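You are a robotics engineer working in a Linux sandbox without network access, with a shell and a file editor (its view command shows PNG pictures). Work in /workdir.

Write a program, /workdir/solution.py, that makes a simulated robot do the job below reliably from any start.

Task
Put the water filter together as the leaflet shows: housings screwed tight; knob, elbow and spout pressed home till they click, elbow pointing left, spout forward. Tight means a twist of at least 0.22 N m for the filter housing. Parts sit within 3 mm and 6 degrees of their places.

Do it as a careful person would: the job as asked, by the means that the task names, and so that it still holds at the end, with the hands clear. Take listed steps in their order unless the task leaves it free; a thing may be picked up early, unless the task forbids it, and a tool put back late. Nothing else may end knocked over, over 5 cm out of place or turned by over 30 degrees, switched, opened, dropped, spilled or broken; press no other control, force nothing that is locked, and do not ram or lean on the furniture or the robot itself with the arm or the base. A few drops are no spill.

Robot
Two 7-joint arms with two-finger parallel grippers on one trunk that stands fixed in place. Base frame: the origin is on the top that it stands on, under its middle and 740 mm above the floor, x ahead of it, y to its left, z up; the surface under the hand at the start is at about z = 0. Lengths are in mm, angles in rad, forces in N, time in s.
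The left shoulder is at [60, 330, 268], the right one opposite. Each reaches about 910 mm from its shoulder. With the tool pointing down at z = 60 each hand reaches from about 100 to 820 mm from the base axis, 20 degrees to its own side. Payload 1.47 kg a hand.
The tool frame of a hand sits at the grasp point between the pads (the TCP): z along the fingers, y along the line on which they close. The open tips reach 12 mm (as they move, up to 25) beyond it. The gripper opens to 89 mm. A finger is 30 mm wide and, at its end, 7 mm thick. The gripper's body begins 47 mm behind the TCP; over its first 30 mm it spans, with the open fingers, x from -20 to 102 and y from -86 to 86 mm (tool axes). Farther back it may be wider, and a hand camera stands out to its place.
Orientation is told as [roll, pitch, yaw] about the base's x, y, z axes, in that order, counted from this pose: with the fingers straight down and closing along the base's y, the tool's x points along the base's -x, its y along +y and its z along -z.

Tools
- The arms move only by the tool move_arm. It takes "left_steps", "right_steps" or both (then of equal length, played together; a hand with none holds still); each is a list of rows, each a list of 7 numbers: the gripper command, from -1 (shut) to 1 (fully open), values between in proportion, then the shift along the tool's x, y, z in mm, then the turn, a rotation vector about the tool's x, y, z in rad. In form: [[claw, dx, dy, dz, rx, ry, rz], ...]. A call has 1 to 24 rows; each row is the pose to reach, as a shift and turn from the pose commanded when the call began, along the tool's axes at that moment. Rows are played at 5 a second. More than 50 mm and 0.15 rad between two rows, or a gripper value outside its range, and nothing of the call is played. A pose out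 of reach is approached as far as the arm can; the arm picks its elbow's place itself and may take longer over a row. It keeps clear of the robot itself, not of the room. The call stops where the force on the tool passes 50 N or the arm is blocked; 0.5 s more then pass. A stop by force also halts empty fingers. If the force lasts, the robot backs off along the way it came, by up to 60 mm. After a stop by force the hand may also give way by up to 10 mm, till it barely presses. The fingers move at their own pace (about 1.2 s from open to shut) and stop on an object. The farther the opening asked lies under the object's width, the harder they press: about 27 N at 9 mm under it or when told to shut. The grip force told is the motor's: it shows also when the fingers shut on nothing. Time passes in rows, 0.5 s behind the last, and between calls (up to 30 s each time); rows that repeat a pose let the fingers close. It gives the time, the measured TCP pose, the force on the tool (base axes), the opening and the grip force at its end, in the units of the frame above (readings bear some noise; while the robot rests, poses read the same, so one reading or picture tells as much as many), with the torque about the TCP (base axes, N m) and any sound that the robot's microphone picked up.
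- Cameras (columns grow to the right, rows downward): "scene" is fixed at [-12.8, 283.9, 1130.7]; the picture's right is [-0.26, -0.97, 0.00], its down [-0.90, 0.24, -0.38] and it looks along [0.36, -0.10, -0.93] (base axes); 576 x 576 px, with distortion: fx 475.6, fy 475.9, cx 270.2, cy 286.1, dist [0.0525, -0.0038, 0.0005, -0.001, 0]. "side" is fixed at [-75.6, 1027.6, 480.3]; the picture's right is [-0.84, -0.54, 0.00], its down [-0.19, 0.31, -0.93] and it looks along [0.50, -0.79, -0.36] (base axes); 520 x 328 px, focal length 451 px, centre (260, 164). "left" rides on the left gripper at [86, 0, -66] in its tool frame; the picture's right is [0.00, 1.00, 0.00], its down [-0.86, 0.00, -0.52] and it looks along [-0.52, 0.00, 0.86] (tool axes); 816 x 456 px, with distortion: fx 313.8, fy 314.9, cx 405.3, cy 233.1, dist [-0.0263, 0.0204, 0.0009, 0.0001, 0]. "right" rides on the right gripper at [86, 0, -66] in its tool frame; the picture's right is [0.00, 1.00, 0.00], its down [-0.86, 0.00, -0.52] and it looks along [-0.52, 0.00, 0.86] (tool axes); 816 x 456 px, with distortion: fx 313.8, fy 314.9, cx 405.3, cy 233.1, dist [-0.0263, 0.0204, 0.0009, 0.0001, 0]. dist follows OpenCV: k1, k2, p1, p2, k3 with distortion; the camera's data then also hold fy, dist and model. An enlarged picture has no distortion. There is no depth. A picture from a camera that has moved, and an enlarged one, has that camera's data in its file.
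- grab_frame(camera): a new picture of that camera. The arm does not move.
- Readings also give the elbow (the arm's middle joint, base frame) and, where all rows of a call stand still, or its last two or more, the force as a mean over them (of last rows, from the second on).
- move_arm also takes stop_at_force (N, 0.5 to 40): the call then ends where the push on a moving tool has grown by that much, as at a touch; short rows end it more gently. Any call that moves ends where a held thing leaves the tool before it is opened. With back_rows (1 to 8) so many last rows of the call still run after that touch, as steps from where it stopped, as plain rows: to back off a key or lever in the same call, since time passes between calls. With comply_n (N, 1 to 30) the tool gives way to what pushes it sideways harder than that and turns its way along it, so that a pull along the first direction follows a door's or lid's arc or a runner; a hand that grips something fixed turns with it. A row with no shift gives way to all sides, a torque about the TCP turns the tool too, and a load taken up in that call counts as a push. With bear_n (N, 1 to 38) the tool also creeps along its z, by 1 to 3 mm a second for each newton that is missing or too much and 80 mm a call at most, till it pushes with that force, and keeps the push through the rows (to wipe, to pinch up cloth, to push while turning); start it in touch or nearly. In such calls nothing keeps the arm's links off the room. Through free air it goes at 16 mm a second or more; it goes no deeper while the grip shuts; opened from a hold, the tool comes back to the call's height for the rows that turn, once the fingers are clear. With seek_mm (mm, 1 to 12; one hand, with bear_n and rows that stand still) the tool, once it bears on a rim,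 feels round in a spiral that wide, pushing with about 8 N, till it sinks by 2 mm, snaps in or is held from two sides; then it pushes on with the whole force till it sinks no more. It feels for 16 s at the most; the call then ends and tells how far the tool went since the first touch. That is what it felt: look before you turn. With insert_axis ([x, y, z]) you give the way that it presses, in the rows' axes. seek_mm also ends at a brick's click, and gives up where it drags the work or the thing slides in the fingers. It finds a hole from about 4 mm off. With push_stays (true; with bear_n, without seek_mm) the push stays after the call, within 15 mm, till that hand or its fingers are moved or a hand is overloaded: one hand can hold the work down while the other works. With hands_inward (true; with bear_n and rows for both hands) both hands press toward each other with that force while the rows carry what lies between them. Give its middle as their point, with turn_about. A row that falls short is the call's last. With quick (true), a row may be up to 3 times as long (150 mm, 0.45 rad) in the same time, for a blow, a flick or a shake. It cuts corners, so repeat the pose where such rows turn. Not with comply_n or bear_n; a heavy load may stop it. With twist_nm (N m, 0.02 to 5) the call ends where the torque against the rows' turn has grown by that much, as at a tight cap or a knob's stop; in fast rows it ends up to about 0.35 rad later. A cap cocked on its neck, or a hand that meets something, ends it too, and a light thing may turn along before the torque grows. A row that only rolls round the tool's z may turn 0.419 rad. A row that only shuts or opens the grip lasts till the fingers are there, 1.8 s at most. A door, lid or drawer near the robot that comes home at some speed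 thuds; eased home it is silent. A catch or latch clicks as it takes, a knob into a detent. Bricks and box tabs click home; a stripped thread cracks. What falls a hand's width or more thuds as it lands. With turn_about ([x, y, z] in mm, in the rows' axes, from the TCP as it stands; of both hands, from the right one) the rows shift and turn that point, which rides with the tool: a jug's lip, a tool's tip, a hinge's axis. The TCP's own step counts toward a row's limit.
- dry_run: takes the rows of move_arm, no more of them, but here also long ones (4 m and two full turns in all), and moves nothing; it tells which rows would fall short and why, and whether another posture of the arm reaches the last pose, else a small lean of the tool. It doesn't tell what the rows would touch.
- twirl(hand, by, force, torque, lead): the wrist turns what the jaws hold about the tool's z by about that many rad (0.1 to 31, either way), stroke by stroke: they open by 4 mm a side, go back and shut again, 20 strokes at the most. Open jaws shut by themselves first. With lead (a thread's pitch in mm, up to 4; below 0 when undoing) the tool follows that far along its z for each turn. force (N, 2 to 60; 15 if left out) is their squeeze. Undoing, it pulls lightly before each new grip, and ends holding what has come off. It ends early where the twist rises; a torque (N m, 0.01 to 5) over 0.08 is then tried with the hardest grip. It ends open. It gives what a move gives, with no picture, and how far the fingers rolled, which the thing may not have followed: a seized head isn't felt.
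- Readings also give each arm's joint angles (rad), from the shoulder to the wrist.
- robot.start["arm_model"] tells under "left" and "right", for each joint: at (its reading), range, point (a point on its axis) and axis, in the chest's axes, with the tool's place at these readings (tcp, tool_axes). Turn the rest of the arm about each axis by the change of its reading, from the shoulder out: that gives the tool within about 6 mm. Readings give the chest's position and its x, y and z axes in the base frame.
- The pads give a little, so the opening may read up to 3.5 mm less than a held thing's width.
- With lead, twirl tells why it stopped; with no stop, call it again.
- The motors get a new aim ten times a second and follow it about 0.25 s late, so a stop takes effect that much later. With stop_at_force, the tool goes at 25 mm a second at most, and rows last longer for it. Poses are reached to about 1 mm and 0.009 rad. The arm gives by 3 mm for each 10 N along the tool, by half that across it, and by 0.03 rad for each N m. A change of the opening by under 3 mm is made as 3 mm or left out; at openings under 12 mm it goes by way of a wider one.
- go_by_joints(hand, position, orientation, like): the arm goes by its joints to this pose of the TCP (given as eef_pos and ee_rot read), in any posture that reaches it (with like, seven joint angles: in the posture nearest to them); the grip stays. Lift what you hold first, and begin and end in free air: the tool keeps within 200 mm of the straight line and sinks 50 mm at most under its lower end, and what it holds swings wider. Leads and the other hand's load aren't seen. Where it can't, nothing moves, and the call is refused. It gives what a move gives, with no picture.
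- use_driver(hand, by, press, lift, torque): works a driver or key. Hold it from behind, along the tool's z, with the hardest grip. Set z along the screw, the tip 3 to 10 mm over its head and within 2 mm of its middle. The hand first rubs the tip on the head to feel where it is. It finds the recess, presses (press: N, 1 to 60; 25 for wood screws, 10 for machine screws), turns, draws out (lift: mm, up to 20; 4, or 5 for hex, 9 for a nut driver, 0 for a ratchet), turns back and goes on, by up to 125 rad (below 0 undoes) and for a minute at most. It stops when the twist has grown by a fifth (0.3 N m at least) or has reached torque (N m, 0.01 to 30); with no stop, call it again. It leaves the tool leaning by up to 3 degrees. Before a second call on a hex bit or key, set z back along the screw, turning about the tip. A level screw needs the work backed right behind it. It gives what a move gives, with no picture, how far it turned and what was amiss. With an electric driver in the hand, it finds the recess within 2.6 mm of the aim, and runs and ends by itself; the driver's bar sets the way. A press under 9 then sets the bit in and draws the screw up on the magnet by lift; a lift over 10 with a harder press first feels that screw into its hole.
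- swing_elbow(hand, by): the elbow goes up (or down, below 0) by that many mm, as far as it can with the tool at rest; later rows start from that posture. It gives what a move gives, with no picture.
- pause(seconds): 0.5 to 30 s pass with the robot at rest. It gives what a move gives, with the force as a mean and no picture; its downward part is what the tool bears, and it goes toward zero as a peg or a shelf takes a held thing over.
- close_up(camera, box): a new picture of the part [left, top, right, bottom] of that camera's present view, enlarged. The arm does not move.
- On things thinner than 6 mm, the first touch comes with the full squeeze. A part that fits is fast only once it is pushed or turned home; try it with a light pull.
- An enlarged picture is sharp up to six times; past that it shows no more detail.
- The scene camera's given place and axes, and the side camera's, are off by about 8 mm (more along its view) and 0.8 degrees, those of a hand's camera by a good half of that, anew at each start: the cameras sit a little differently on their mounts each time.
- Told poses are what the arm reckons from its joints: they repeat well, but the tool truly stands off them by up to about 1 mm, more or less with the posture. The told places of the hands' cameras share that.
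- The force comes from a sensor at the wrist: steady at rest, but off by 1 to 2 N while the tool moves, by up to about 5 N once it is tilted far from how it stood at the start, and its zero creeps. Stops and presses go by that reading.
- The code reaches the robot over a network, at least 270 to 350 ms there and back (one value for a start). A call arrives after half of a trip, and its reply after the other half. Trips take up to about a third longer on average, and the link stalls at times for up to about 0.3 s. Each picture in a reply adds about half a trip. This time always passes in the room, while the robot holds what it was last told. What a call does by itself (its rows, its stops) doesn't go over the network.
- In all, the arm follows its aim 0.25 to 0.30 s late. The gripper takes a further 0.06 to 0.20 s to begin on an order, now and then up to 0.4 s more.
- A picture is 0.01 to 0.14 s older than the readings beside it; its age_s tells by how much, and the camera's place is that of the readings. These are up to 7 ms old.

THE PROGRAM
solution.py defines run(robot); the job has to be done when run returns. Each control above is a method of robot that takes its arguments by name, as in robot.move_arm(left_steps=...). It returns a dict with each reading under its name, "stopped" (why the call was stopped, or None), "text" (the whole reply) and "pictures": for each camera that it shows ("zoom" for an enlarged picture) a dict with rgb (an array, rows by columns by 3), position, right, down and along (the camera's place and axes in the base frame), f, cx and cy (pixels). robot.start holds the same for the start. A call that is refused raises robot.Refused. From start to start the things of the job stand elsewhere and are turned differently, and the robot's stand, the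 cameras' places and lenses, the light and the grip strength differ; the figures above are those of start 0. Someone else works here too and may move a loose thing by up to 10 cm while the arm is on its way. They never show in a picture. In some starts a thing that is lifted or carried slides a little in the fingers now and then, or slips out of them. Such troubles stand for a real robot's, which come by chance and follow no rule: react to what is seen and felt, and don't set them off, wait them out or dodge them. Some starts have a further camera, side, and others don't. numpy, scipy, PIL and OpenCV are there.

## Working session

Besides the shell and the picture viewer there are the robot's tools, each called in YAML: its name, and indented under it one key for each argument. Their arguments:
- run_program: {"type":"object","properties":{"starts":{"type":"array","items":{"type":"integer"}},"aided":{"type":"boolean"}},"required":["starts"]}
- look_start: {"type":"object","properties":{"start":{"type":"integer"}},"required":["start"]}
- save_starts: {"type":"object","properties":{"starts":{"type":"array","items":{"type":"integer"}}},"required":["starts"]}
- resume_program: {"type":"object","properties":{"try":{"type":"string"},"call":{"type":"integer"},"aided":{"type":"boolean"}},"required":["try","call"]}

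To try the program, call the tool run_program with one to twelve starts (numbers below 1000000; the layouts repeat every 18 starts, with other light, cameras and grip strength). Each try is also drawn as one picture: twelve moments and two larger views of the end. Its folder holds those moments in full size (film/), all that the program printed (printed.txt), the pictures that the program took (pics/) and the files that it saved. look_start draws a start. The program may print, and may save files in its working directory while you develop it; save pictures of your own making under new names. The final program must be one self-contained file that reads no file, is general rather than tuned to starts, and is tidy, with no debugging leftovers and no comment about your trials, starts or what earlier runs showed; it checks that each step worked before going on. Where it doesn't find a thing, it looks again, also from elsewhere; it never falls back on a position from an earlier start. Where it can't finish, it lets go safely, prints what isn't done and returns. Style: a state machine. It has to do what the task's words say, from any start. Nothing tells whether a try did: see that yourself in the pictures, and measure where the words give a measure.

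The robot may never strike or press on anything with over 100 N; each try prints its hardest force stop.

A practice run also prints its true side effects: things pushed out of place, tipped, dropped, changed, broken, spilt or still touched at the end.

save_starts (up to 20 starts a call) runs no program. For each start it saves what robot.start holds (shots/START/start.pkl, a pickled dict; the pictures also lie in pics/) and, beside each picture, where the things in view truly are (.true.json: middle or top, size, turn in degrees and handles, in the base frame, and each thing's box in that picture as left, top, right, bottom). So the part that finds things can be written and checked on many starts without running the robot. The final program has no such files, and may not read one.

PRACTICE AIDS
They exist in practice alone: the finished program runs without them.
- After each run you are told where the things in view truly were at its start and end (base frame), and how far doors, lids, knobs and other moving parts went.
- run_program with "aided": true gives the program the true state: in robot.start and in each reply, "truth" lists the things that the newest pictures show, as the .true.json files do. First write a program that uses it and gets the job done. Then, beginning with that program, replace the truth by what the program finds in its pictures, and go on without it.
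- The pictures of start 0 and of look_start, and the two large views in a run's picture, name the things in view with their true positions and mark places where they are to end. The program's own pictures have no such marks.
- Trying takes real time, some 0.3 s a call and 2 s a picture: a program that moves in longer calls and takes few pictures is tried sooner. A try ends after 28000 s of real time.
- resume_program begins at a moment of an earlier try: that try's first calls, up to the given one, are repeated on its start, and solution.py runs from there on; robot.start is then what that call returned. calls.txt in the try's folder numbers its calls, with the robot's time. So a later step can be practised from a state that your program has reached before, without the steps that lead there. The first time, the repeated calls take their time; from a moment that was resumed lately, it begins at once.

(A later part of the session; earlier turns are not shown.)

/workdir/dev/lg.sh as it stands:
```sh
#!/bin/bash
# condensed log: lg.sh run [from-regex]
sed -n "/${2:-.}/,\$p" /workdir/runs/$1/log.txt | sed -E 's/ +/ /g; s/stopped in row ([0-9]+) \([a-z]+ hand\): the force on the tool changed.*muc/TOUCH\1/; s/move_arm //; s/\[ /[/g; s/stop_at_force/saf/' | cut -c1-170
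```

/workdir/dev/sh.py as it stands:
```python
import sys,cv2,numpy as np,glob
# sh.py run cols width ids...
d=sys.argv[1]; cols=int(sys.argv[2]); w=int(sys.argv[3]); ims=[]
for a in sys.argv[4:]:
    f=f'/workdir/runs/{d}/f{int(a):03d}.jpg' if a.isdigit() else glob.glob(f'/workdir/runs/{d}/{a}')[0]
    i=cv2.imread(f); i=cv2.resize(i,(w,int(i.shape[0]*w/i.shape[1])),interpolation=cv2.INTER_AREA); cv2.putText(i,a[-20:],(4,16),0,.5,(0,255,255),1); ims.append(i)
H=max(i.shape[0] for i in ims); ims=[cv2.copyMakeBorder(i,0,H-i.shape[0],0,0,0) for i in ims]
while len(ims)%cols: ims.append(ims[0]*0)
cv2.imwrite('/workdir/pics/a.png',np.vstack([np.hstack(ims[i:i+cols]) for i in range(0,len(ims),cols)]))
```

run_program:
  starts: [19,20,21,22,24,25,28,29,30,31,32,33]
  aided: true

```text
start 19: the program ran to its end; ended at 1718 s after 920 calls; force stops 0; side effects: none; picture: runs/024_start19/film.png
truly, at the start (base frame, mm): water filter base middle [375.0, -284.0, 31.0], turned 24.0 degrees; rubber seal middle [140.0, 114.0, 15.0], turned -3.0 degrees; sediment cartridge middle [333.0, -8.0, 47.0], turned -3.0 degrees; rubber seal middle [240.0, 108.0, 15.0], turned -3.0 degrees; carbon cartridge middle [152.0, 46.0, 47.0], turned -108.0 degrees; rubber seal middle [340.0, 102.0, 15.0], turned -3.0 degrees; mineral cartridge middle [233.0, -2.0, 47.0], turned -3.0 degrees; filter housing middle [33.0, -543.0, 28.0], turned -103.0 degrees; filter housing middle [258.0, -577.0, 57.0], turned -6.0 degrees; filter housing middle [357.0, -587.0, 57.0], turned -6.0 degrees; filter spout middle [344.0, -712.0, 88.0], turned -6.0 degrees; inlet elbow middle [247.0, -679.0, 28.0], turned 84.0 degrees; flow knob middle [109.0, -617.0, 13.0], turned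 92.0 degrees; water filter leaflet middle [530.0, 97.0, 133.0], turned -87.0 degrees; cartridge tray middle [237.0, 53.0, 6.0], turned -93.0 degrees; checked napkin middle [30.0, -919.0, 17.0], its own corners [[-23.0, -916.0, 25.0], [39.0, -1007.0, 3.0], [6.0, -961.0, 32.0], [-30.0, -808.0, 3.0]], 19% lying open
truly, at the end (base frame, mm): water filter base middle [372.0, -284.0, 31.0], turned 23.0 degrees; rubber seal middle [444.0, -237.0, 34.0], turned -12.0 degrees; sediment cartridge middle [289.0, -305.0, 89.0], turned 125.0 degrees; rubber seal middle [367.0, -271.0, 35.0], turned 74.0 degrees; carbon cartridge middle [367.0, -271.0, 89.0], turned -144.0 degrees; rubber seal middle [288.0, -306.0, 35.0], turned 145.0 degrees; mineral cartridge middle [445.0, -237.0, 89.0], turned -25.0 degrees; filter housing middle [445.0, -238.0, 89.0], turned 72.0 degrees; filter housing middle [367.0, -271.0, 89.0], turned 144.0 degrees; filter housing middle [289.0, -305.0, 89.0], turned 9.0 degrees; filter spout middle [488.0, -342.0, 29.0], turned -149.0 degrees; inlet elbow middle [224.0, -333.0, 56.0], turned 19.0 degrees; flow knob middle [430.0, -310.0, 45.0], turned 146.0 degrees; housing tray middle [252.0, -631.0, 10.0], turned -96.0 degrees; checked napkin middle [30.0, -919.0, 17.0], its own corners [[-23.0, -916.0, 25.0], [39.0, -1007.0, 3.0], [6.0, -961.0, 32.0], [-30.0, -808.0, 3.0]], 19% lying open
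seal#191 grip: the seal is not in the fingers
seal#223 approach: the right arm has no clear way
hous#589 screw: the housing does not go in
spou#767 verify: the spout is not where it was
spou#787 inspect: the spout is not where it was
spou#809 choose: there is no room to take the spout
spou#819 choose: there is no room to take the spout
spou#830 choose: there is no room to take the spout
spou#841 choose: there is no room to take the spout
spou#852 choose: there is no room to take the spout
spou#863 choose: there is no room to take the spout
spou#874 choose: there is no room to take the spout
spou#885 choose: there is no room to take the spout
spou#896 choose: there is no room to take the spout
spou#907 choose: there is no room to take the spout
spou#918 choose: there is no room to take the spout
spou#918 Not done: spout

start 20: the program ran to its end; ended at 1560 s after 804 calls; force stops 0; side effects: none; picture: runs/024_start20/film.png
truly, at the start (base frame, mm): water filter base middle [455.0, -240.0, 31.0], turned -174.0 degrees; rubber seal middle [248.0, 102.0, 15.0], turned -2.0 degrees; sediment cartridge middle [445.0, -13.0, 47.0], turned -2.0 degrees; rubber seal middle [348.0, 99.0, 15.0], turned -2.0 degrees; carbon cartridge middle [216.0, -7.0, 47.0], turned -132.0 degrees; rubber seal middle [448.0, 96.0, 15.0], turned -2.0 degrees; mineral cartridge middle [345.0, -10.0, 47.0], turned -2.0 degrees; filter housing middle [103.0, -624.0, 28.0], turned 84.0 degrees; filter housing middle [358.0, -479.0, 57.0], turned 5.0 degrees; filter housing middle [458.0, -469.0, 57.0], turned 5.0 degrees; filter spout middle [469.0, -595.0, 88.0], turned 5.0 degrees; inlet elbow middle [368.0, -582.0, 28.0], turned 95.0 degrees; flow knob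 middle [239.0, -546.0, 13.0], turned 94.0 degrees; housing tray middle [363.0, -534.0, 10.0], turned -85.0 degrees; water filter leaflet middle [643.0, 178.0, 133.0], turned -90.0 degrees; cartridge tray middle [347.0, 45.0, 6.0], turned -92.0 degrees
truly, at the end (base frame, mm): water filter base middle [457.0, -242.0, 31.0], turned -174.0 degrees; rubber seal middle [458.0, -256.0, 35.0], turned -106.0 degrees; sediment cartridge middle [543.0, -247.0, 89.0], turned 96.0 degrees; rubber seal middle [374.0, -264.0, 35.0], turned 86.0 degrees; carbon cartridge middle [458.0, -256.0, 89.0], turned 111.0 degrees; rubber seal middle [542.0, -247.0, 34.0], turned -51.0 degrees; mineral cartridge middle [373.0, -264.0, 89.0], turned -26.0 degrees; filter housing middle [543.0, -247.0, 89.0], turned -94.0 degrees; filter housing middle [456.0, -256.0, 185.0], turned -99.0 degrees; filter housing middle [444.0, -491.0, 32.0], turned -60.0 degrees; filter spout middle [469.0, -595.0, 88.0], turned 5.0 degrees; inlet elbow middle [368.0, -582.0, 28.0], turned 95.0 degrees; flow knob middle [410.0, -199.0, 45.0], turned -123.0 degrees; checked napkin middle [130.0, -919.0, 17.0], its own corners [[77.0, -916.0, 25.0], [139.0, -1007.0, 3.0], [106.0, -961.0, 32.0], [70.0, -808.0, 3.0]], 19% lying open
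hous#421 verify: the housing is not home
solution.py:1360: UserWarning: Gimbal lock detected. Setting third angle to zero since it is not possible to uniquely determine all angles.
  state = getattr(self, "on_" + state.name.lower())()
hous#517 screw: the housing does not go in
hous#535 screw: the housing does not go in
hous#579 screw: the housing does not go in
hous#597 screw: the housing does not go in
hous#638 screw: the housing does not go in
hous#656 screw: the housing does not go in
hous#697 screw: the housing does not go in
hous#803 approach: the housing is not where it was
hous#803 Not done: housing, housing, elbow, spout

start 21: the program ran to its end; ended at 1728 s after 997 calls; force stops 0; side effects: none; picture: runs/024_start21/film.png
truly, at the start (base frame, mm): water filter base middle [523.0, -37.0, 31.0], turned 32.0 degrees; rubber seal middle [255.0, 360.0, 15.0], turned -4.0 degrees; sediment cartridge middle [447.0, 238.0, 47.0], turned -4.0 degrees; rubber seal middle [355.0, 354.0, 15.0], turned -4.0 degrees; carbon cartridge middle [170.0, 119.0, 43.0], turned -38.0 degrees; rubber seal middle [454.0, 347.0, 15.0], turned -4.0 degrees; mineral cartridge middle [347.0, 244.0, 47.0], turned -4.0 degrees; filter housing middle [245.0, -346.0, 32.0], turned -79.0 degrees; filter housing middle [331.0, -323.0, 57.0], turned 20.0 degrees; filter housing middle [425.0, -289.0, 57.0], turned 20.0 degrees; filter spout middle [468.0, -407.0, 88.0], turned 20.0 degrees; inlet elbow middle [366.0, -420.0, 28.0], turned 110.0 degrees; flow knob middle [276.0, -417.0, 13.0], turned 126.0 degrees; housing tray middle [350.0, -375.0, 10.0], turned -70.0 degrees; cartridge tray middle [351.0, 299.0, 6.0], turned -94.0 degrees; water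 filter leaflet middle [637.0, 345.0, 133.0], turned -90.0 degrees
truly, at the end (base frame, mm): 
hous#358 approach: the housing is not where it was
solution.py:1360: UserWarning: Gimbal lock detected. Setting third angle to zero since it is not possible to uniquely determine all angles.
  state = getattr(self, "on_" + state.name.lower())()
hous#458 screw: the housing does not go in
hous#476 screw: the housing does not go in
hous#493 approach: the housing is not where it was
hous#555 carry: the right arm has no clear way
hous#841 screw: the housing does not go in
hous#859 screw: the housing does not go in
hous#901 screw: the housing does not go in
hous#919 screw: the housing does not go in
hous#928 set_down: the housing met nothing to stand on
hous#937 set_down: the housing met nothing to stand on
hous#946 set_down: the housing met nothing to stand on
hous#955 set_down: the housing met nothing to stand on
hous#964 set_down: the housing met nothing to stand on
hous#973 set_down: the housing met nothing to stand on
hous#982 set_down: the housing met nothing to stand on
hous#991 set_down: the housing met nothing to stand on
hous#991 Not done: housing, elbow, spout

start 22: the program ran to its end; ended at 1989 s after 1173 calls; force stops 0; side effects: none; picture: runs/024_start22/film.png
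truly, at the start (base frame, mm): water filter base middle [431.0, -62.0, 31.0], turned -127.0 degrees; rubber seal middle [239.0, 312.0, 15.0], turned 10.0 degrees; sediment cartridge middle [455.0, 241.0, 47.0], turned 10.0 degrees; rubber seal middle [337.0, 331.0, 15.0], turned 10.0 degrees; carbon cartridge middle [269.0, 229.0, 47.0], turned -8.0 degrees; rubber seal middle [435.0, 349.0, 15.0], turned 10.0 degrees; mineral cartridge middle [357.0, 223.0, 47.0], turned 10.0 degrees; filter housing middle [232.0, -373.0, 32.0], turned -133.0 degrees; filter housing middle [340.0, -325.0, 57.0], turned 0.0 degrees; filter housing middle [440.0, -325.0, 57.0], turned 0.0 degrees; filter spout middle [440.0, -451.0, 88.0], turned 0.0 degrees; inlet elbow middle [340.0, -428.0, 28.0], turned 90.0 degrees; flow knob middle [213.0, -432.0, 13.0], turned -166.0 degrees; cartridge tray middle [347.0, 277.0, 6.0], turned -80.0 degrees; housing tray middle [340.0, -380.0, 10.0], turned -90.0 degrees; water filter leaflet middle [640.0, 345.0, 133.0], turned -90.0 degrees
truly, at the end (base frame, mm): water filter base middle [430.0, -60.0, 31.0], turned -127.0 degrees; rubber seal middle [391.0, -137.0, 35.0], turned -167.0 degrees; sediment cartridge middle [493.0, -1.0, 89.0], turned 78.0 degrees; rubber seal middle [442.0, -68.0, 35.0], turned 85.0 degrees; carbon cartridge middle [441.0, -69.0, 89.0], turned -30.0 degrees; rubber seal middle [493.0, 0.0, 35.0], turned -69.0 degrees; mineral cartridge middle [391.0, -137.0, 89.0], turned 5.0 degrees; filter housing middle [232.0, -373.0, 32.0], turned -133.0 degrees; filter housing middle [442.0, -69.0, 89.0], turned 150.0 degrees; filter housing middle [492.0, -1.0, 89.0], turned 114.0 degrees; filter spout middle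 [440.0, -451.0, 88.0], turned 0.0 degrees; inlet elbow middle [340.0, -428.0, 28.0], turned 90.0 degrees; flow knob middle [367.0, -66.0, 45.0], turned 83.0 degrees; checked napkin middle [130.0, -719.0, 17.0], its own corners [[77.0, -716.0, 25.0], [139.0, -807.0, 3.0], [106.0, -761.0, 32.0], [70.0, -608.0, 3.0]], 19% lying open
hous#514 approach: the left arm has no clear way
hous#570 approach: the left arm has no clear way
hous#623 approach: the left arm has no clear way
hous#678 approach: the left arm has no clear way
hous#733 approach: the left arm has no clear way
hous#788 approach: the left arm has no clear way
hous#843 approach: the left arm has no clear way
hous#898 approach: the left arm has no clear way
hous#953 approach: the left arm has no clear way
hous#1008 approach: the left arm has no clear way
hous#1062 approach: the left arm has no clear way
hous#1117 approach: the left arm has no clear way
hous#1171 approach: the left arm has no clear way
hous#1171 Not done: housing, elbow, spout

start 24: the program ran to its end; ended at 1586 s after 854 calls; force stops 0; side effects: none; picture: runs/024_start24/film.png
truly, at the start (base frame, mm): water filter base middle [553.0, -279.0, 31.0], turned -173.0 degrees; rubber seal middle [255.0, 109.0, 15.0], turned -3.0 degrees; sediment cartridge middle [448.0, -13.0, 47.0], turned -3.0 degrees; rubber seal middle [355.0, 103.0, 15.0], turned -3.0 degrees; carbon cartridge middle [221.0, 19.0, 47.0], turned 93.0 degrees; rubber seal middle [454.0, 97.0, 15.0], turned -3.0 degrees; mineral cartridge middle [348.0, -7.0, 47.0], turned -3.0 degrees; filter housing middle [112.0, -550.0, 28.0], turned -110.0 degrees; filter housing middle [359.0, -493.0, 57.0], turned -3.0 degrees; filter housing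 middle [459.0, -498.0, 57.0], turned -3.0 degrees; filter spout middle [452.0, -624.0, 88.0], turned -3.0 degrees; inlet elbow middle [354.0, -597.0, 28.0], turned 87.0 degrees; flow knob middle [295.0, -555.0, 13.0], turned 47.0 degrees; cartridge tray middle [351.0, 48.0, 6.0], turned -93.0 degrees; water filter leaflet middle [638.0, 137.0, 133.0], turned -92.0 degrees; housing tray middle [356.0, -548.0, 10.0], turned -93.0 degrees
truly, at the end (base frame, mm): water filter base middle [518.0, -278.0, 31.0], turned -173.0 degrees; rubber seal middle [434.0, -302.0, 35.0], turned -151.0 degrees; sediment cartridge middle [604.0, -282.0, 89.0], turned 107.0 degrees; rubber seal middle [519.0, -291.0, 35.0], turned -35.0 degrees; carbon cartridge middle [519.0, -291.0, 89.0], turned 9.0 degrees; rubber seal middle [604.0, -282.0, 34.0], turned -49.0 degrees; mineral cartridge middle [435.0, -302.0, 89.0], turned -42.0 degrees; filter housing middle [604.0, -281.0, 89.0], turned 26.0 degrees; filter housing middle [515.0, -165.0, 53.0], turned 38.0 degrees; filter housing middle [520.0, -293.0, 185.0], turned -70.0 degrees; filter spout middle [452.0, -624.0, 88.0], turned -3.0 degrees; inlet elbow middle [354.0, -597.0, 28.0], turned 87.0 degrees; flow knob middle [470.0, -236.0, 45.0], turned 114.0 degrees; checked napkin middle [130.0, -919.0, 17.0], its own corners [[77.0, -916.0, 25.0], [139.0, -1007.0, 3.0], [106.0, -961.0, 32.0], [70.0, -808.0, 3.0]], 19% lying open
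hous#369 screw: the housing does not go in
solution.py:1360: UserWarning: Gimbal lock detected. Setting third angle to zero since it is not possible to uniquely determine all angles.
  state = getattr(self, "on_" + state.name.lower())()
hous#526 screw: the housing does not go in
hous#544 screw: the housing does not go in
hous#585 screw: the housing does not go in
hous#603 screw: the housing does not go in
hous#645 screw: the housing does not go in
hous#663 screw: the housing does not go in
hous#706 screw: the housing does not go in
hous#839 screw: the housing does not go in
hous#839 Not done: housing, housing, elbow, spout

start 25: the program ran to its end; ended at 1501 s after 835 calls; force stops 0; side effects: none; picture: runs/024_start25/film.png
truly, at the start (base frame, mm): water filter base middle [538.0, 7.0, 31.0], turned 22.0 degrees; rubber seal middle [268.0, 423.0, 15.0], turned 0.0 degrees; sediment cartridge middle [468.0, 314.0, 47.0], turned 0.0 degrees; rubber seal middle [368.0, 423.0, 15.0], turned 0.0 degrees; carbon cartridge middle [296.0, 341.0, 47.0], turned -34.0 degrees; rubber seal middle [468.0, 424.0, 15.0], turned 0.0 degrees; mineral cartridge middle [368.0, 314.0, 47.0], turned 0.0 degrees; filter housing middle [271.0, -342.0, 32.0], turned -9.0 degrees; filter housing middle [358.0, -242.0, 57.0], turned 3.0 degrees; filter housing middle [458.0, -237.0, 57.0], turned 3.0 degrees; filter spout middle [464.0, -363.0, 88.0], turned 3.0 degrees; inlet elbow middle [363.0, -346.0, 28.0], turned 93.0 degrees; flow knob middle [66.0, -214.0, 9.0], turned 145.0 degrees; housing tray middle [361.0, -297.0, 10.0], turned -87.0 degrees; cartridge tray middle [368.0, 369.0, 6.0], turned -90.0 degrees; water filter leaflet middle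 [642.0, 421.0, 133.0], turned -90.0 degrees
truly, at the end (base frame, mm): water filter base middle [538.0, 6.0, 31.0], turned 22.0 degrees; rubber seal middle [611.0, 51.0, 35.0], turned 78.0 degrees; sediment cartridge middle [453.0, -12.0, 89.0], turned -158.0 degrees; rubber seal middle [453.0, -12.0, 35.0], turned 154.0 degrees; carbon cartridge middle [532.0, 19.0, 89.0], turned 86.0 degrees; rubber seal middle [533.0, 19.0, 35.0], turned -144.0 degrees; mineral cartridge middle [612.0, 51.0, 89.0], turned 22.0 degrees; filter housing middle [453.0, -12.0, 89.0], turned -153.0 degrees; filter housing middle [533.0, 20.0, 185.0], turned -143.0 degrees; filter housing middle [322.0, -104.0, 53.0], turned 9.0 degrees; filter spout middle [464.0, -363.0, 88.0], turned 3.0 degrees; inlet elbow middle [363.0, -346.0, 28.0], turned 93.0 degrees; flow knob middle [594.0, -22.0, 45.0], turned 142.0 degrees; checked napkin middle [130.0, -619.0, 17.0], its own corners [[77.0, -616.0, 25.0], [139.0, -707.0, 3.0], [106.0, -661.0, 32.0], [70.0, -508.0, 3.0]], 19% lying open
seal#176 grip: stopped in row 2 (left hand): the held thing left the tool; the commanded pose is no
solution.py:1360: UserWarning: Gimbal lock detected. Setting third angle to zero since it is not possible to uniquely determine all angles.
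  state = getattr(self, "on_" + state.name.lower())()
hous#519 screw: the housing does not go in
hous#537 screw: the housing does not go in
hous#580 screw: the housing does not go in
hous#598 screw: the housing does not go in
hous#641 screw: the housing does not go in
hous#659 screw: the housing does not go in
hous#702 screw: the housing does not go in
hous#828 carry: the right arm has no clear way
hous#828 Not done: housing, housing, elbow, spout

start 28: the program ran to its end; ended at 1279 s after 718 calls; force stops 0; side effects: none; picture: runs/024_start28/film.png
truly, at the start (base frame, mm): water filter base middle [338.0, -270.0, 31.0], turned 38.0 degrees; rubber seal middle [163.0, 107.0, 15.0], turned -5.0 degrees; sediment cartridge middle [352.0, -20.0, 47.0], turned -5.0 degrees; rubber seal middle [262.0, 98.0, 15.0], turned -5.0 degrees; carbon cartridge middle [174.0, 24.0, 47.0], turned 14.0 degrees; rubber seal middle [362.0, 89.0, 15.0], turned -5.0 degrees; mineral cartridge middle [252.0, -11.0, 47.0], turned -5.0 degrees; filter housing middle [165.0, -510.0, 32.0], turned -107.0 degrees; filter housing middle [254.0, -527.0, 57.0], turned -4.0 degrees; filter housing middle [354.0, -533.0, 57.0], turned -4.0 degrees; filter spout middle [345.0, -659.0, 88.0], turned -4.0 degrees; inlet elbow middle [247.0, -630.0, 28.0], turned 86.0 degrees; flow knob middle [50.0, -615.0, 9.0], turned 60.0 degrees; water filter leaflet middle [543.0, 159.0, 133.0], turned -90.0 degrees; cartridge tray middle [257.0, 44.0, 6.0], turned -95.0 degrees; checked napkin middle [30.0, -919.0, 17.0], its own corners [[-23.0, -916.0, 25.0], [39.0, -1007.0, 3.0], [6.0, -961.0, 32.0], [-30.0, -808.0, 3.0]], 19% lying open
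truly, at the end (base frame, mm): water filter base middle [337.0, -272.0, 31.0], turned 38.0 degrees; rubber seal middle [396.0, -208.0, 35.0], turned 11.0 degrees; sediment cartridge middle [262.0, -313.0, 89.0], turned 48.0 degrees; rubber seal middle [328.0, -261.0, 35.0], turned -31.0 degrees; carbon cartridge middle [329.0, -260.0, 89.0], turned 67.0 degrees; rubber seal middle [262.0, -312.0, 34.0], turned 175.0 degrees; mineral cartridge middle [396.0, -208.0, 89.0], turned 63.0 degrees; filter housing middle [395.0, -209.0, 89.0], turned 81.0 degrees; filter housing middle [328.0, -261.0, 89.0], turned 56.0 degrees; filter housing middle [261.0, -313.0, 89.0], turned -5.0 degrees; filter spout middle [461.0, -193.0, 117.0], turned 36.0 degrees; inlet elbow middle [205.0, -356.0, 56.0], turned 36.0 degrees; flow knob middle [399.0, -283.0, 45.0], turned 69.0 degrees; housing tray middle [250.0, -581.0, 10.0], turned -94.0 degrees; checked napkin middle [30.0, -919.0, 17.0], its own corners [[-23.0, -916.0, 25.0], [39.0, -1007.0, 3.0], [6.0, -961.0, 32.0], [-30.0, -808.0, 3.0]], 19% lying open
hous#537 screw: the housing does not go in

start 29: the program ran to its end; ended at 1773 s after 992 calls; force stops 0; side effects: none; picture: runs/024_start29/film.png
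truly, at the start (base frame, mm): water filter base middle [438.0, -257.0, 31.0], turned -24.0 degrees; rubber seal middle [155.0, 99.0, 15.0], turned 1.0 degrees; sediment cartridge middle [356.0, -9.0, 47.0], turned 1.0 degrees; rubber seal middle [255.0, 100.0, 15.0], turned 1.0 degrees; carbon cartridge middle [129.0, 32.0, 47.0], turned -106.0 degrees; rubber seal middle [355.0, 101.0, 15.0], turned 1.0 degrees; mineral cartridge middle [256.0, -10.0, 47.0], turned 1.0 degrees; filter housing middle [170.0, -582.0, 32.0], turned -28.0 degrees; filter housing middle [237.0, -508.0, 57.0], turned 8.0 degrees; filter housing middle [336.0, -494.0, 57.0], turned 8.0 degrees; filter spout middle [354.0, -619.0, 88.0], turned 8.0 degrees; inlet elbow middle [252.0, -611.0, 28.0], turned 98.0 degrees; flow knob middle [198.0, -619.0, 13.0], turned -74.0 degrees; checked napkin middle [30.0, -919.0, 17.0], its own corners [[-23.0, -916.0, 25.0], [39.0, -1007.0, 3.0], [6.0, -961.0, 32.0], [-30.0, -808.0, 3.0]], 19% lying open; water filter leaflet middle [540.0, 145.0, 133.0], turned -90.0 degrees; housing tray middle [245.0, -563.0, 10.0], turned -82.0 degrees
truly, at the end (base frame, mm): water filter base middle [438.0, -256.0, 31.0], turned -24.0 degrees; rubber seal middle [521.0, -278.0, 35.0], turned 63.0 degrees; sediment cartridge middle [366.0, -209.0, 89.0], turned 157.0 degrees; rubber seal middle [366.0, -209.0, 35.0], turned 63.0 degrees; carbon cartridge middle [444.0, -243.0, 89.0], turned 65.0 degrees; rubber seal middle [444.0, -243.0, 35.0], turned 86.0 degrees; mineral cartridge middle [522.0, -277.0, 89.0], turned -8.0 degrees; filter housing middle [521.0, -277.0, 89.0], turned -12.0 degrees; filter housing middle [443.0, -243.0, 89.0], turned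 -114.0 degrees; filter housing middle [366.0, -209.0, 89.0], turned 67.0 degrees; filter spout middle [509.0, -396.0, 28.0], turned -137.0 degrees; inlet elbow middle [301.0, -180.0, 56.0], turned -24.0 degrees; flow knob middle [458.0, -316.0, 45.0], turned -112.0 degrees; checked napkin middle [30.0, -919.0, 17.0], its own corners [[-23.0, -916.0, 25.0], [39.0, -1007.0, 3.0], [6.0, -961.0, 32.0], [-30.0, -808.0, 3.0]], 19% lying open; housing tray middle [245.0, -563.0, 10.0], turned -82.0 degrees
spou#716 press: the spout does not go in
spou#781 verify: the spout is not home
spou#800 choose: there is no room to take the spout
spou#824 choose: there is no room to take the spout
spou#848 choose: there is no room to take the spout
spou#873 choose: there is no room to take the spout
spou#898 choose: there is no room to take the spout
spou#923 choose: there is no room to take the spout
spou#947 choose: there is no room to take the spout
spou#958 survey: the left arm has no clear way
spou#968 survey: the left arm has no clear way
spou#978 survey: the left arm has no clear way
spou#988 survey: the left arm has no clear way
spou#988 Not done: spout

start 30: the program ran to its end; ended at 1653 s after 950 calls; force stops 0; side effects: none; picture: runs/024_start30/film.png
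truly, at the start (base frame, mm): water filter base middle [475.0, 9.0, 31.0], turned 27.0 degrees; rubber seal middle [236.0, 399.0, 15.0], turned 3.0 degrees; sediment cartridge middle [441.0, 300.0, 47.0], turned 3.0 degrees; rubber seal middle [336.0, 404.0, 15.0], turned 3.0 degrees; carbon cartridge middle [205.0, 257.0, 47.0], turned -25.0 degrees; rubber seal middle [436.0, 409.0, 15.0], turned 3.0 degrees; mineral cartridge middle [341.0, 295.0, 47.0], turned 3.0 degrees; filter housing middle [257.0, -303.0, 32.0], turned -25.0 degrees; filter housing middle [362.0, -240.0, 57.0], turned -9.0 degrees; filter housing middle [460.0, -256.0, 57.0], turned -9.0 degrees; filter spout middle [440.0, -381.0, 88.0], turned -9.0 degrees; inlet elbow middle [345.0, -342.0, 28.0], turned 81.0 degrees; flow knob middle [129.0, -220.0, 9.0], turned 137.0 degrees; housing tray middle [353.0, -295.0, 10.0], turned -99.0 degrees; cartridge tray middle [338.0, 350.0, 6.0], turned -87.0 degrees; water filter leaflet middle [632.0, 469.0, 133.0], turned -92.0 degrees
truly, at the end (base frame, mm): 
carb#279 approach: the right arm has no clear way
carb#328 approach: the carbon cartridge is not where it was
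solution.py:1360: UserWarning: Gimbal lock detected. Setting third angle to zero since it is not possible to uniquely determine all angles.
  state = getattr(self, "on_" + state.name.lower())()
hous#575 align: the base is not where it was
hous#628 align: the base is not where it was
hous#680 align: the base is not where it was
hous#732 align: the base is not where it was
hous#793 screw: the housing does not go in
hous#811 screw: the housing does not go in
hous#863 screw: the housing does not go in
hous#881 screw: the housing does not go in
hous#924 screw: the housing does not go in
hous#942 screw: the housing does not go in
hous#942 Not done: housing, housing, elbow, spout

start 31: the program ran to its end; ended at 2333 s after 1178 calls; force stops 0; side effects: wf housing2 is still touched; picture: runs/024_start31/film.png
truly, at the start (base frame, mm): water filter base middle [528.0, -262.0, 31.0], turned -164.0 degrees; rubber seal middle [259.0, 113.0, 15.0], turned -6.0 degrees; sediment cartridge middle [447.0, -16.0, 47.0], turned -6.0 degrees; rubber seal middle [359.0, 103.0, 15.0], turned -6.0 degrees; carbon cartridge middle [163.0, -25.0, 43.0], turned -6.0 degrees; rubber seal middle [458.0, 93.0, 15.0], turned -6.0 degrees; mineral cartridge middle [348.0, -6.0, 47.0], turned -6.0 degrees; filter housing middle [97.0, -551.0, 28.0], turned -89.0 degrees; filter housing middle [357.0, -498.0, 57.0], turned 3.0 degrees; filter housing middle [457.0, -492.0, 57.0], turned 3.0 degrees; filter spout middle [463.0, -618.0, 88.0], turned 3.0 degrees; inlet elbow middle [363.0, -601.0, 28.0], turned 93.0 degrees; flow knob middle [237.0, -595.0, 13.0], turned 70.0 degrees; water filter leaflet middle [640.0, 145.0, 133.0], turned -90.0 degrees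; cartridge tray middle [353.0, 48.0, 6.0], turned -96.0 degrees; housing tray middle [360.0, -552.0, 10.0], turned -87.0 degrees
truly, at the end (base frame, mm): water filter base middle [512.0, -262.0, 31.0], turned -165.0 degrees; rubber seal middle [433.0, -299.0, 35.0], turned 61.0 degrees; sediment cartridge middle [598.0, -253.0, 89.0], turned -21.0 degrees; rubber seal middle [515.0, -276.0, 35.0], turned -56.0 degrees; carbon cartridge middle [516.0, -276.0, 89.0], turned -125.0 degrees; rubber seal middle [597.0, -253.0, 35.0], turned -43.0 degrees; mineral cartridge middle [433.0, -299.0, 89.0], turned -65.0 degrees; filter housing middle [597.0, -253.0, 89.0], turned 52.0 degrees; filter housing middle [357.0, -498.0, 57.0], turned 3.0 degrees; filter housing middle [105.0, -684.0, 384.0], turned 168.0 degrees; filter spout middle [463.0, -618.0, 88.0], turned 3.0 degrees; inlet elbow middle [363.0, -601.0, 28.0], turned 93.0 degrees; flow knob middle [458.0, -228.0, 45.0], turned 12.0 degrees; checked napkin middle [130.0, -919.0, 17.0], its own corners [[77.0, -916.0, 25.0], [139.0, -1007.0, 3.0], [106.0, -961.0, 32.0], [70.0, -808.0, 3.0]], 19% lying open
solution.py:1360: UserWarning: Gimbal lock detected. Setting third angle to zero since it is not possible to uniquely determine all angles.
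  state = getattr(self, "on_" + state.name.lower())()
hous#470 align: the base is not where it was
hous#513 align: the base is not where it was
hous#561 align: the base is not where it was
hous#610 align: the base is not where it was
hous#659 align: the base is not where it was
hous#734 survey: the base is not to be seen
hous#808 survey: the base is not to be seen
hous#882 survey: the base is not to be seen
hous#956 survey: the base is not to be seen
hous#1030 survey: the base is not to be seen
hous#1104 survey: the base is not to be seen
hous#1178 survey: the base is not to be seen
hous#1178 WATCHDOG

start 32: the program ran to its end; ended at 2301 s after 1272 calls; force stops 0; side effects: none; picture: runs/024_start32/film.png
truly, at the start (base frame, mm): water filter base middle [528.0, 23.0, 31.0], turned -157.0 degrees; rubber seal middle [241.0, 401.0, 15.0], turned -5.0 degrees; sediment cartridge middle [431.0, 275.0, 47.0], turned -5.0 degrees; rubber seal middle [340.0, 393.0, 15.0], turned -5.0 degrees; carbon cartridge middle [234.0, 321.0, 47.0], turned -28.0 degrees; rubber seal middle [440.0, 385.0, 15.0], turned -5.0 degrees; mineral cartridge middle [332.0, 283.0, 47.0], turned -5.0 degrees; filter housing middle [220.0, -189.0, 57.0], turned -141.0 degrees; filter housing middle [346.0, -230.0, 57.0], turned -6.0 degrees; filter housing middle [445.0, -240.0, 57.0], turned -6.0 degrees; filter spout middle [432.0, -365.0, 88.0], turned -6.0 degrees; inlet elbow middle [335.0, -333.0, 28.0], turned 84.0 degrees; flow knob middle [196.0, -285.0, 13.0], turned -79.0 degrees; cartridge tray middle [336.0, 338.0, 6.0], turned -95.0 degrees; water filter leaflet middle [636.0, 464.0, 133.0], turned -89.0 degrees; housing tray middle [340.0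, -285.0, 10.0], turned -96.0 degrees
truly, at the end (base frame, mm): water filter base middle [507.0, 26.0, 31.0], turned -158.0 degrees; rubber seal middle [433.0, -19.0, 35.0], turned 18.0 degrees; sediment cartridge middle [591.0, 44.0, 89.0], turned 18.0 degrees; rubber seal middle [591.0, 44.0, 35.0], turned -5.0 degrees; carbon cartridge middle [512.0, 13.0, 89.0], turned -155.0 degrees; rubber seal middle [512.0, 12.0, 35.0], turned 21.0 degrees; mineral cartridge middle [434.0, -19.0, 89.0], turned 69.0 degrees; filter housing middle [591.0, 45.0, 89.0], turned -137.0 degrees; filter housing middle [428.0, -16.0, 185.0], turned 119.0 degrees; filter housing middle [512.0, 13.0, 89.0], turned 141.0 degrees; filter spout middle [432.0, -365.0, 88.0], turned -6.0 degrees; inlet elbow middle [335.0, -333.0, 28.0], turned 84.0 degrees; flow knob middle [450.0, 53.0, 45.0], turned 171.0 degrees; checked napkin middle [130.0, -619.0, 17.0], its own corners [[77.0, -616.0, 25.0], [139.0, -707.0, 3.0], [106.0, -661.0, 32.0], [70.0, -508.0, 3.0]], 19% lying open
seal#230 carry: stopped (left hand): the held thing left the tool; the commanded pose is now the me
carb#316 approach: the carbon cartridge is not where it was
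carb#369 approach: the right arm has no clear way
solution.py:1360: UserWarning: Gimbal lock detected. Setting third angle to zero since it is not possible to uniquely determine all angles.
  state = getattr(self, "on_" + state.name.lower())()
hous#525 align: the base is not where it was
hous#571 align: the base is not where it was
hous#575 survey: stopped (left hand): the held thing left the tool; the commanded pose is now the m
hous#634 approach: the housing is not where it was
hous#804 approach: the housing is not where it was
hous#884 screw: the housing does not go in
hous#1029 screw: the housing does not go in
hous#1047 screw: the housing does not go in
hous#1056 carry: the right arm has no clear way
hous#1064 carry: the right arm has no clear way
hous#1111 screw: the housing does not go in
hous#1195 approach: the housing is not where it was
hous#1272 WATCHDOG

start 33: the program ran to its end; ended at 503 s after 315 calls; force stops 0; side effects: none; picture: runs/024_start33/film.png
truly, at the start (base frame, mm): water filter base middle [517.0, -303.0, 31.0], turned -163.0 degrees; rubber seal middle [250.0, 102.0, 15.0], turned -5.0 degrees; sediment cartridge middle [440.0, -23.0, 47.0], turned -5.0 degrees; rubber seal middle [350.0, 94.0, 15.0], turned -5.0 degrees; carbon cartridge middle [243.0, -50.0, 47.0], turned 55.0 degrees; rubber seal middle [449.0, 86.0, 15.0], turned -5.0 degrees; mineral cartridge middle [341.0, -15.0, 47.0], turned -5.0 degrees; filter housing middle [261.0, -612.0, 32.0], turned -29.0 degrees; filter housing middle [354.0, -501.0, 57.0], turned -2.0 degrees; filter housing middle [454.0, -505.0, 57.0], turned -2.0 degrees; filter spout middle [450.0, -631.0, 88.0], turned -2.0 degrees; inlet elbow middle [351.0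, -605.0, 28.0], turned 88.0 degrees; flow knob middle [101.0, -609.0, 9.0], turned -12.0 degrees; cartridge tray middle [345.0, 39.0, 6.0], turned -95.0 degrees; checked napkin middle [130.0, -919.0, 17.0], its own corners [[77.0, -916.0, 25.0], [139.0, -1007.0, 3.0], [106.0, -961.0, 32.0], [70.0, -808.0, 3.0]], 19% lying open; housing tray middle [352.0, -556.0, 10.0], turned -92.0 degrees
truly, at the end (base frame, mm): water filter base middle [517.0, -303.0, 31.0], turned -163.0 degrees; rubber seal middle [250.0, 102.0, 15.0], turned -5.0 degrees; sediment cartridge middle [440.0, -23.0, 47.0], turned -5.0 degrees; rubber seal middle [602.0, -293.0, 35.0], turned -70.0 degrees; carbon cartridge middle [243.0, -50.0, 47.0], turned 55.0 degrees; rubber seal middle [442.0, 86.0, 15.0], turned 2.0 degrees; mineral cartridge middle [341.0, -15.0, 47.0], turned -5.0 degrees; filter housing middle [261.0, -612.0, 32.0], turned -29.0 degrees; filter housing middle [354.0, -501.0, 57.0], turned -2.0 degrees; filter housing middle [454.0, -505.0, 57.0], turned -2.0 degrees; filter spout middle [450.0, -631.0, 88.0], turned -2.0 degrees; inlet elbow middle [351.0, -605.0, 28.0], turned 88.0 degrees; flow knob middle [463.0, -271.0, 45.0], turned 119.0 degrees; checked napkin middle [130.0, -919.0, 17.0], its own corners [[77.0, -916.0, 25.0], [139.0, -1007.0, 3.0], [106.0, -961.0, 32.0], [70.0, -808.0, 3.0]], 19% lying open
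seal#131 carry: stopped (right hand): the held thing left the tool; the commanded pose is now the m
seal#186 choose: there is no room to take the seal
seal#200 choose: there is no room to take the seal
seal#212 survey: the left arm has no clear way
seal#222 survey: the left arm has no clear way
seal#232 survey: the left arm has no clear way
seal#242 survey: the left arm has no clear way
seal#252 survey: the left arm has no clear way
seal#262 survey: the left arm has no clear way
seal#272 survey: the left arm has no clear way
seal#282 survey: the left arm has no clear way
seal#292 survey: the left arm has no clear way
seal#302 survey: the left arm has no clear way
seal#312 survey: the left arm has no clear way
seal#312 Not done: seal, seal, sediment cartridge, carbon cartridge, mineral cartridge, housing, housing, hou
```

```bash
cd /workdir/dev; ./lg.sh 024_start20 '^\[4[0-9][0-9] .*CHOOSE' | head -90
```

```text
[463 t838 cpu80] CHOOSE right housing
[463 t838 cpu80] INSPECT right housing
[463 t838 cpu80] CHOOSE right housing
 chose right housing [358.2 -479.8 103.4] [179.5 0. 60. ] grip cost 20.0 rise 62.0
[463 t838 cpu83] APPROACH right housing
 fit 69 find_again m0.51 n77 moved [-0.6 1.1 1.6] [-0.1 0.3 -0. ] -> [358. -479. 52.5] [179.7 0.2 60. ]
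 fit 70 find_again m0.54 n79 moved [-0.2 -0.6 1.2] [0. 0.1 -0. ] -> [357.8 -479.6 53.7] [179.8 0.2 60. ]
[470 t864 cpu83] GRIP right housing
 #472 {'saf': 6} at [353.4 -486.6 80.3] op 69.9 F[0.2 0.3 -0.2] T[0.02, 0.02, 0.01] 
[475 t874 cpu83] CARRY right housing
 to floor [350. -546.5 31.8] [-90. 90. 0.]
[476 t880 cpu84] ALIGN right housing
 fit 71 measure_hold m0.73 n90 moved [-0.3 0.8 -0.4] [0.1 0. -0. ] -> [350. -515.9 86.8] [92.3 89.9 -177.6]
 fit 72 measure_hold m0.51 n63 moved [-0. 2.8 -1.6] [-2.3 0. -0. ] -> [349.9 -513.9 42.8] [-177.7 87.6 -88.1]
 fit 73 measure_hold m0.53 n65 moved [-0.1 -0.7 -1.4] [-2.3 0. -0. ] -> [349.8 -517.4 42.9] [-177.6 87.7 -88. ]
 fit 74 measure_hold m0.59 n75 moved [0.2 1.8 13.8] [0.3 0. 0. ] -> [350.1 -514.9 44.2] [-21.2 89.7 68.5]
[482 t886 cpu84] SET_DOWN right housing
 #483 {'saf': 4} at [350.7 -523.3 40.8] op 55.5 F[-0.1 0.2 -0.3] T[0.04, 0.01, 0.0] TOUCH6 
[483 t889 cpu84] RELEASE right housing
[486 t894 cpu84] CHOOSE right housing
 chose right housing [350. -546.5 31.8] [-90. 90. 0.] grip cost 8.0 rise 67.0
[486 t894 cpu86] APPROACH right housing
 fit 75 find_again m0.46 n73 moved [-3.6 -3.7 0.2] [0.1 0. 0.1] -> [346.4 -497.7 32.1] [0. 89.9 90.1]
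 fit 76 find_again m0.47 n73 moved [0.2 0. -0.4] [0.2 0. 0.1] -> [346.5 -497.7 31.6] [0. 89.6 90.2]
[494 t907 cpu86] GRIP right housing
 #496 {'saf': 6} at [346.7 -471.6 38.5] op 69.9 F[0.4 -1.8 0. ] T[0.21, 0.08, -0.02] 
[499 t918 cpu86] CARRY right housing
 to base [459. -255.2 35.4] [0.1 -0.1 -8.8]
[501 t926 cpu87] ALIGN right housing
 fit 77 find_again m0.65 n114 moved [-0.6 -1.4 -0.3] [-0.1 0. -0.4] -> [456.9 -242.6 -0.3] [0.1 -0. -174.2]
 fit 78 measure_hold m0.29 n39 moved [-0.4 -0. 1.5] [0.2 -0.4 -0. ] -> [458.3 -255.5 259.4] [0.3 -0.2 -9. ]
 fit 79 measure_hold m0.17 n31 moved [0.1 -0.3 -6.9] [-2.7 -13.8 -0. ] -> [458.8 -255.8 251. ] [-0.4 -14. -9. ]
 fit 80 measure_hold m0.27 n43 moved [-0.2 0.1 1.4] [-0.2 -1.2 -0. ] -> [458.5 -255.4 245.3] [0.1 -1.1 -9. ]
 fit 81 find_again m0.61 n103 moved [0.8 0.1 -0.2] [-0. 0. -0.] -> [457.7 -242.5 -0.2] [0. -0. -174.2]
 fit 82 measure_hold m0.35 n44 moved [-0.2 0. 0.3] [0.2 0.4 -0. ] -> [458.7 -256.6 216.4] [-0.2 0.2 -9.1]
 fit 83 measure_hold m0.22 n38 moved [0.2 -0.6 -8.9] [-2.2 -12.9 0.1] -> [459.1 -257.2 207.3] [-0.5 -13.3 -8.9]
 fit 84 measure_hold m0.32 n50 moved [0.6 -0.2 -0.3] [-0.2 -0. 0. ] -> [459.5 -256.8 201.8] [-0.5 -0.3 -9.1]
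[511 t937 cpu88] SCREW right housing
 #512 {'saf': 5} at [453.2 -254.6 212. ] op 54.0 F[0. -0.7 0.5] T[0.06, 0.07, 0.07] TOUCH3 
 fit 85 measure_hold m0.36 n45 moved [0. -0.1 0.2] [0.1 0.6 -0. ] -> [459.4 -255.8 207.3] [0.2 0.6 -9. ]
 fit 86 measure_hold m0.25 n34 moved [2.7 -1.1 -1.2] [0.8 2.3 -0. ] -> [462.1 -256.8 205.9] [0.6 2.4 -9. ]
 fit 87 measure_hold m0.26 n43 moved [-0. -0. -0.2] [0.2 -1.6 0. ] -> [459.3 -255.7 192.9] [0.6 -1.6 -9. ]
 #515 {'bear_n': 9, 'seek_mm': 4} at [453.6 -254.3 211.8] op 54.0 F[0.2 -1.7 7. ] T[-0.11, -0.07, 0.03] 
 #517 {'saf': 7} at [452.7 -254.4 211.8] op 54.0 F[0.3 -0.7 1.9] T[0.02, 0.04, 0.05] TOUCH3 
screw: the housing does not go in
[517 t960 cpu88] RECOVER right housing
[518 t962 cpu88] CARRY right housing
 to base [459.2 -256.4 36.3] [-0. 0. -9.2]
[519 t963 cpu88] ALIGN right housing
 fit 88 find_again m0.64 n110 moved [-1. -0.1 -0.1] [-0.1 -0. 0. ] -> [456.8 -242.6 -0.1] [0.1 0. -174.2]
 fit 89 measure_hold m0.25 n35 moved [0.4 -0.3 -0.4] [-0.4 -0.7 0. ] -> [459.3 -256.9 258.7] [-0.2 -0.6 -9.4]
 fit 90 measure_hold m0.21 n36 moved [1.2 -0.6 -11.7] [-2. -7.3 0. ] -> [460.1 -257.2 247.4] [-0.7 -7.3 -9.3]
 fit 91 measure_hold m0.23 n39 moved [2.3 -0.7 1.9] [-1.6 -5.9 0. ] -> [461.2 -257.4 247. ] [-0.6 -5.9 -9.3]
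 fit 92 find_again m0.63 n107 moved [0.1 0.3 -0.3] [-0. 0. -0.1] -> [456.9 -242.4 -0.3] [0. -0. -174.4]
 fit 93 measure_hold m0.37 n46 moved [-0.1 0.2 0.4] [0.3 0.9 -0. ] -> [458. -256.2 216.2] [-0.1 0.5 -9. ]
 fit 94 measure_hold m0.23 n39 moved [-0.4 -0.3 -8.5] [-2. -13.1 0.1] -> [457.7 -256.7 207.3] [-0.2 -13.7 -8.9]
 fit 95 measure_hold m0.32 n50 moved [0.8 0. -0.2] [0.1 0.9 -0. ] -> [458.9 -256.4 201.5] [-0.2 0.4 -9. ]
[529 t974 cpu88] SCREW right housing
 #530 {'saf': 5} at [452.7 -255. 211.9] op 54.0 F[0.2 -0.5 0.2] T[0.06, 0.03, 0.07] TOUCH3 
 fit 96 measure_hold m0.35 n44 moved [0. -0. 0.2] [-0. 0.5 -0. ] -> [459.2 -256.3 207.5] [-0. 0.8 -9.4]
 fit 97 measure_hold m0.26 n34 moved [1.7 -0.8 -0.6] [0.6 1.6 -0. ] -> [460.8 -257.1 206.7] [0.4 2. -9.4]
 fit 98 measure_hold m0.29 n46 moved [-0.4 -0.1 -0.3] [0.4 -2.1 0. ] -> [458.8 -256.4 193. ] [0.8 -1.7 -9.4]
 #533 {'bear_n': 9, 'seek_mm': 4} at [454.6 -254.2 211.8] op 54.0 F[-2.8 -0.6 12.6] T[-0.03, 0.36, 0.02] 
 #535 {'saf': 7} at [453.2 -254.9 211.8] op 54.0 F[0.6 -0.3 0.5] T[0.05, 0.06, 0.04] TOUCH3 
screw: the housing does not go in
[535 t998 cpu88] RECOVER right housing
[536 t1000 cpu88] CARRY right housing
 to floor [350. -494. 3.8] [0. 0. 90.]
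[539 t1008 cpu90] ALIGN right housing
 fit 99 measure_hold m0.45 n54 moved [0.1 -0.3 0.4] [-0.5 -0.1 -0. ] -> [350.3 -494.8 130.8] [-0. 0.5 90.2]
 fit 100 measure_hold m0.43 n52 moved [-0. 0. 0.3] [-0.8 -0.2 -0. ] -> [350.2 -494.5 130.7] [-0.1 0.8 90.2]
 fit 101 measure_hold m0.18 n32 moved [-0.3 1.3 5.6] [14.4 0.8 0. ] -> [349.9 -493.2 122. ] [0.8 -14.4 90.1]
 fit 102 measure_hold m0.45 n53 moved [-0. -0.1 -0.1] [0.1 0. 0. ] -> [349.5 -493.8 87.6] [0. -0.1 89.6]
 fit 103 measure_hold m0.45 n53 moved [-0. -0.1 -0.1] [0.2 0.1 0. ] -> [349.5 -493.9 87.5] [0. -0.1 89.6]
 fit 104 measure_hold m0.15 n28 moved [-0.3 2.5 4.4] [13.3 0.6 0. ] -> [349.3 -491.2 78. ] [0.7 -13.2 89.5]
[545 t1014 cpu90] SET_DOWN right housing
 #546 {'saf': 4} at [349.8 -500.1 84. ] op 54.0 F[-0.4 0.6 -0.4] T[0.08, 0.01, -0.01] TOUCH3 
[546 t1016 cpu90] RELEASE right housing
[549 t1021 cpu90] CHOOSE right housing
 chose right housing [350. -494. 3.8] [0. 0. 15.] grip cost 0.0 rise 42.0
[549 t1021 cpu92] APPROACH right housing
 fit 105 find_again m0.51 n76 moved [-0.7 0.2 0.8] [-0.2 0.1 0. ] -> [349.3 -493.8 57.2] [-0.1 0.2 15. ]
 fit 106 find_again m0.56 n82 moved [-0.2 0.1 1.3] [0. -0.5 0. ] -> [349.1 -493.7 58.5] [-0.2 -0.3 15. ]
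[556 t1033 cpu93] GRIP right housing
 #558 {'saf': 6} at [348.8 -493.9 102.1] op 69.6 F[0.1 -0.2 -0.7] T[0.05, 0.05, 0.01] 
[561 t1043 cpu93] CARRY right housing
 to base [458.3 -256.3 36.2] [0. -0. -144.4]
[563 t1049 cpu93] ALIGN right housing
 fit 107 find_again m0.63 n328 moved [0.6 0.9 -0.5] [0.1 0.1 0. ] -> [457.5 -241.5 -0.5] [-0.1 -0.1 -174.3]
 fit 108 measure_hold m0.45 n69 moved [0.1 -0.1 -0.2] [-0.4 -0.1 0. ] -> [458.2 -256.4 274.6] [0.2 -0.2 -144.5]
```

```bash
cd /workdir/dev; grep -n closely ../runs/024_start*/log.txt | grep housing | sed -E 's/ +/ /g' | cut -c1-220 | head -50; python3 sh.py 024_start20 3 600 69 70 75 76 105 106
```

```text
(no output)
```

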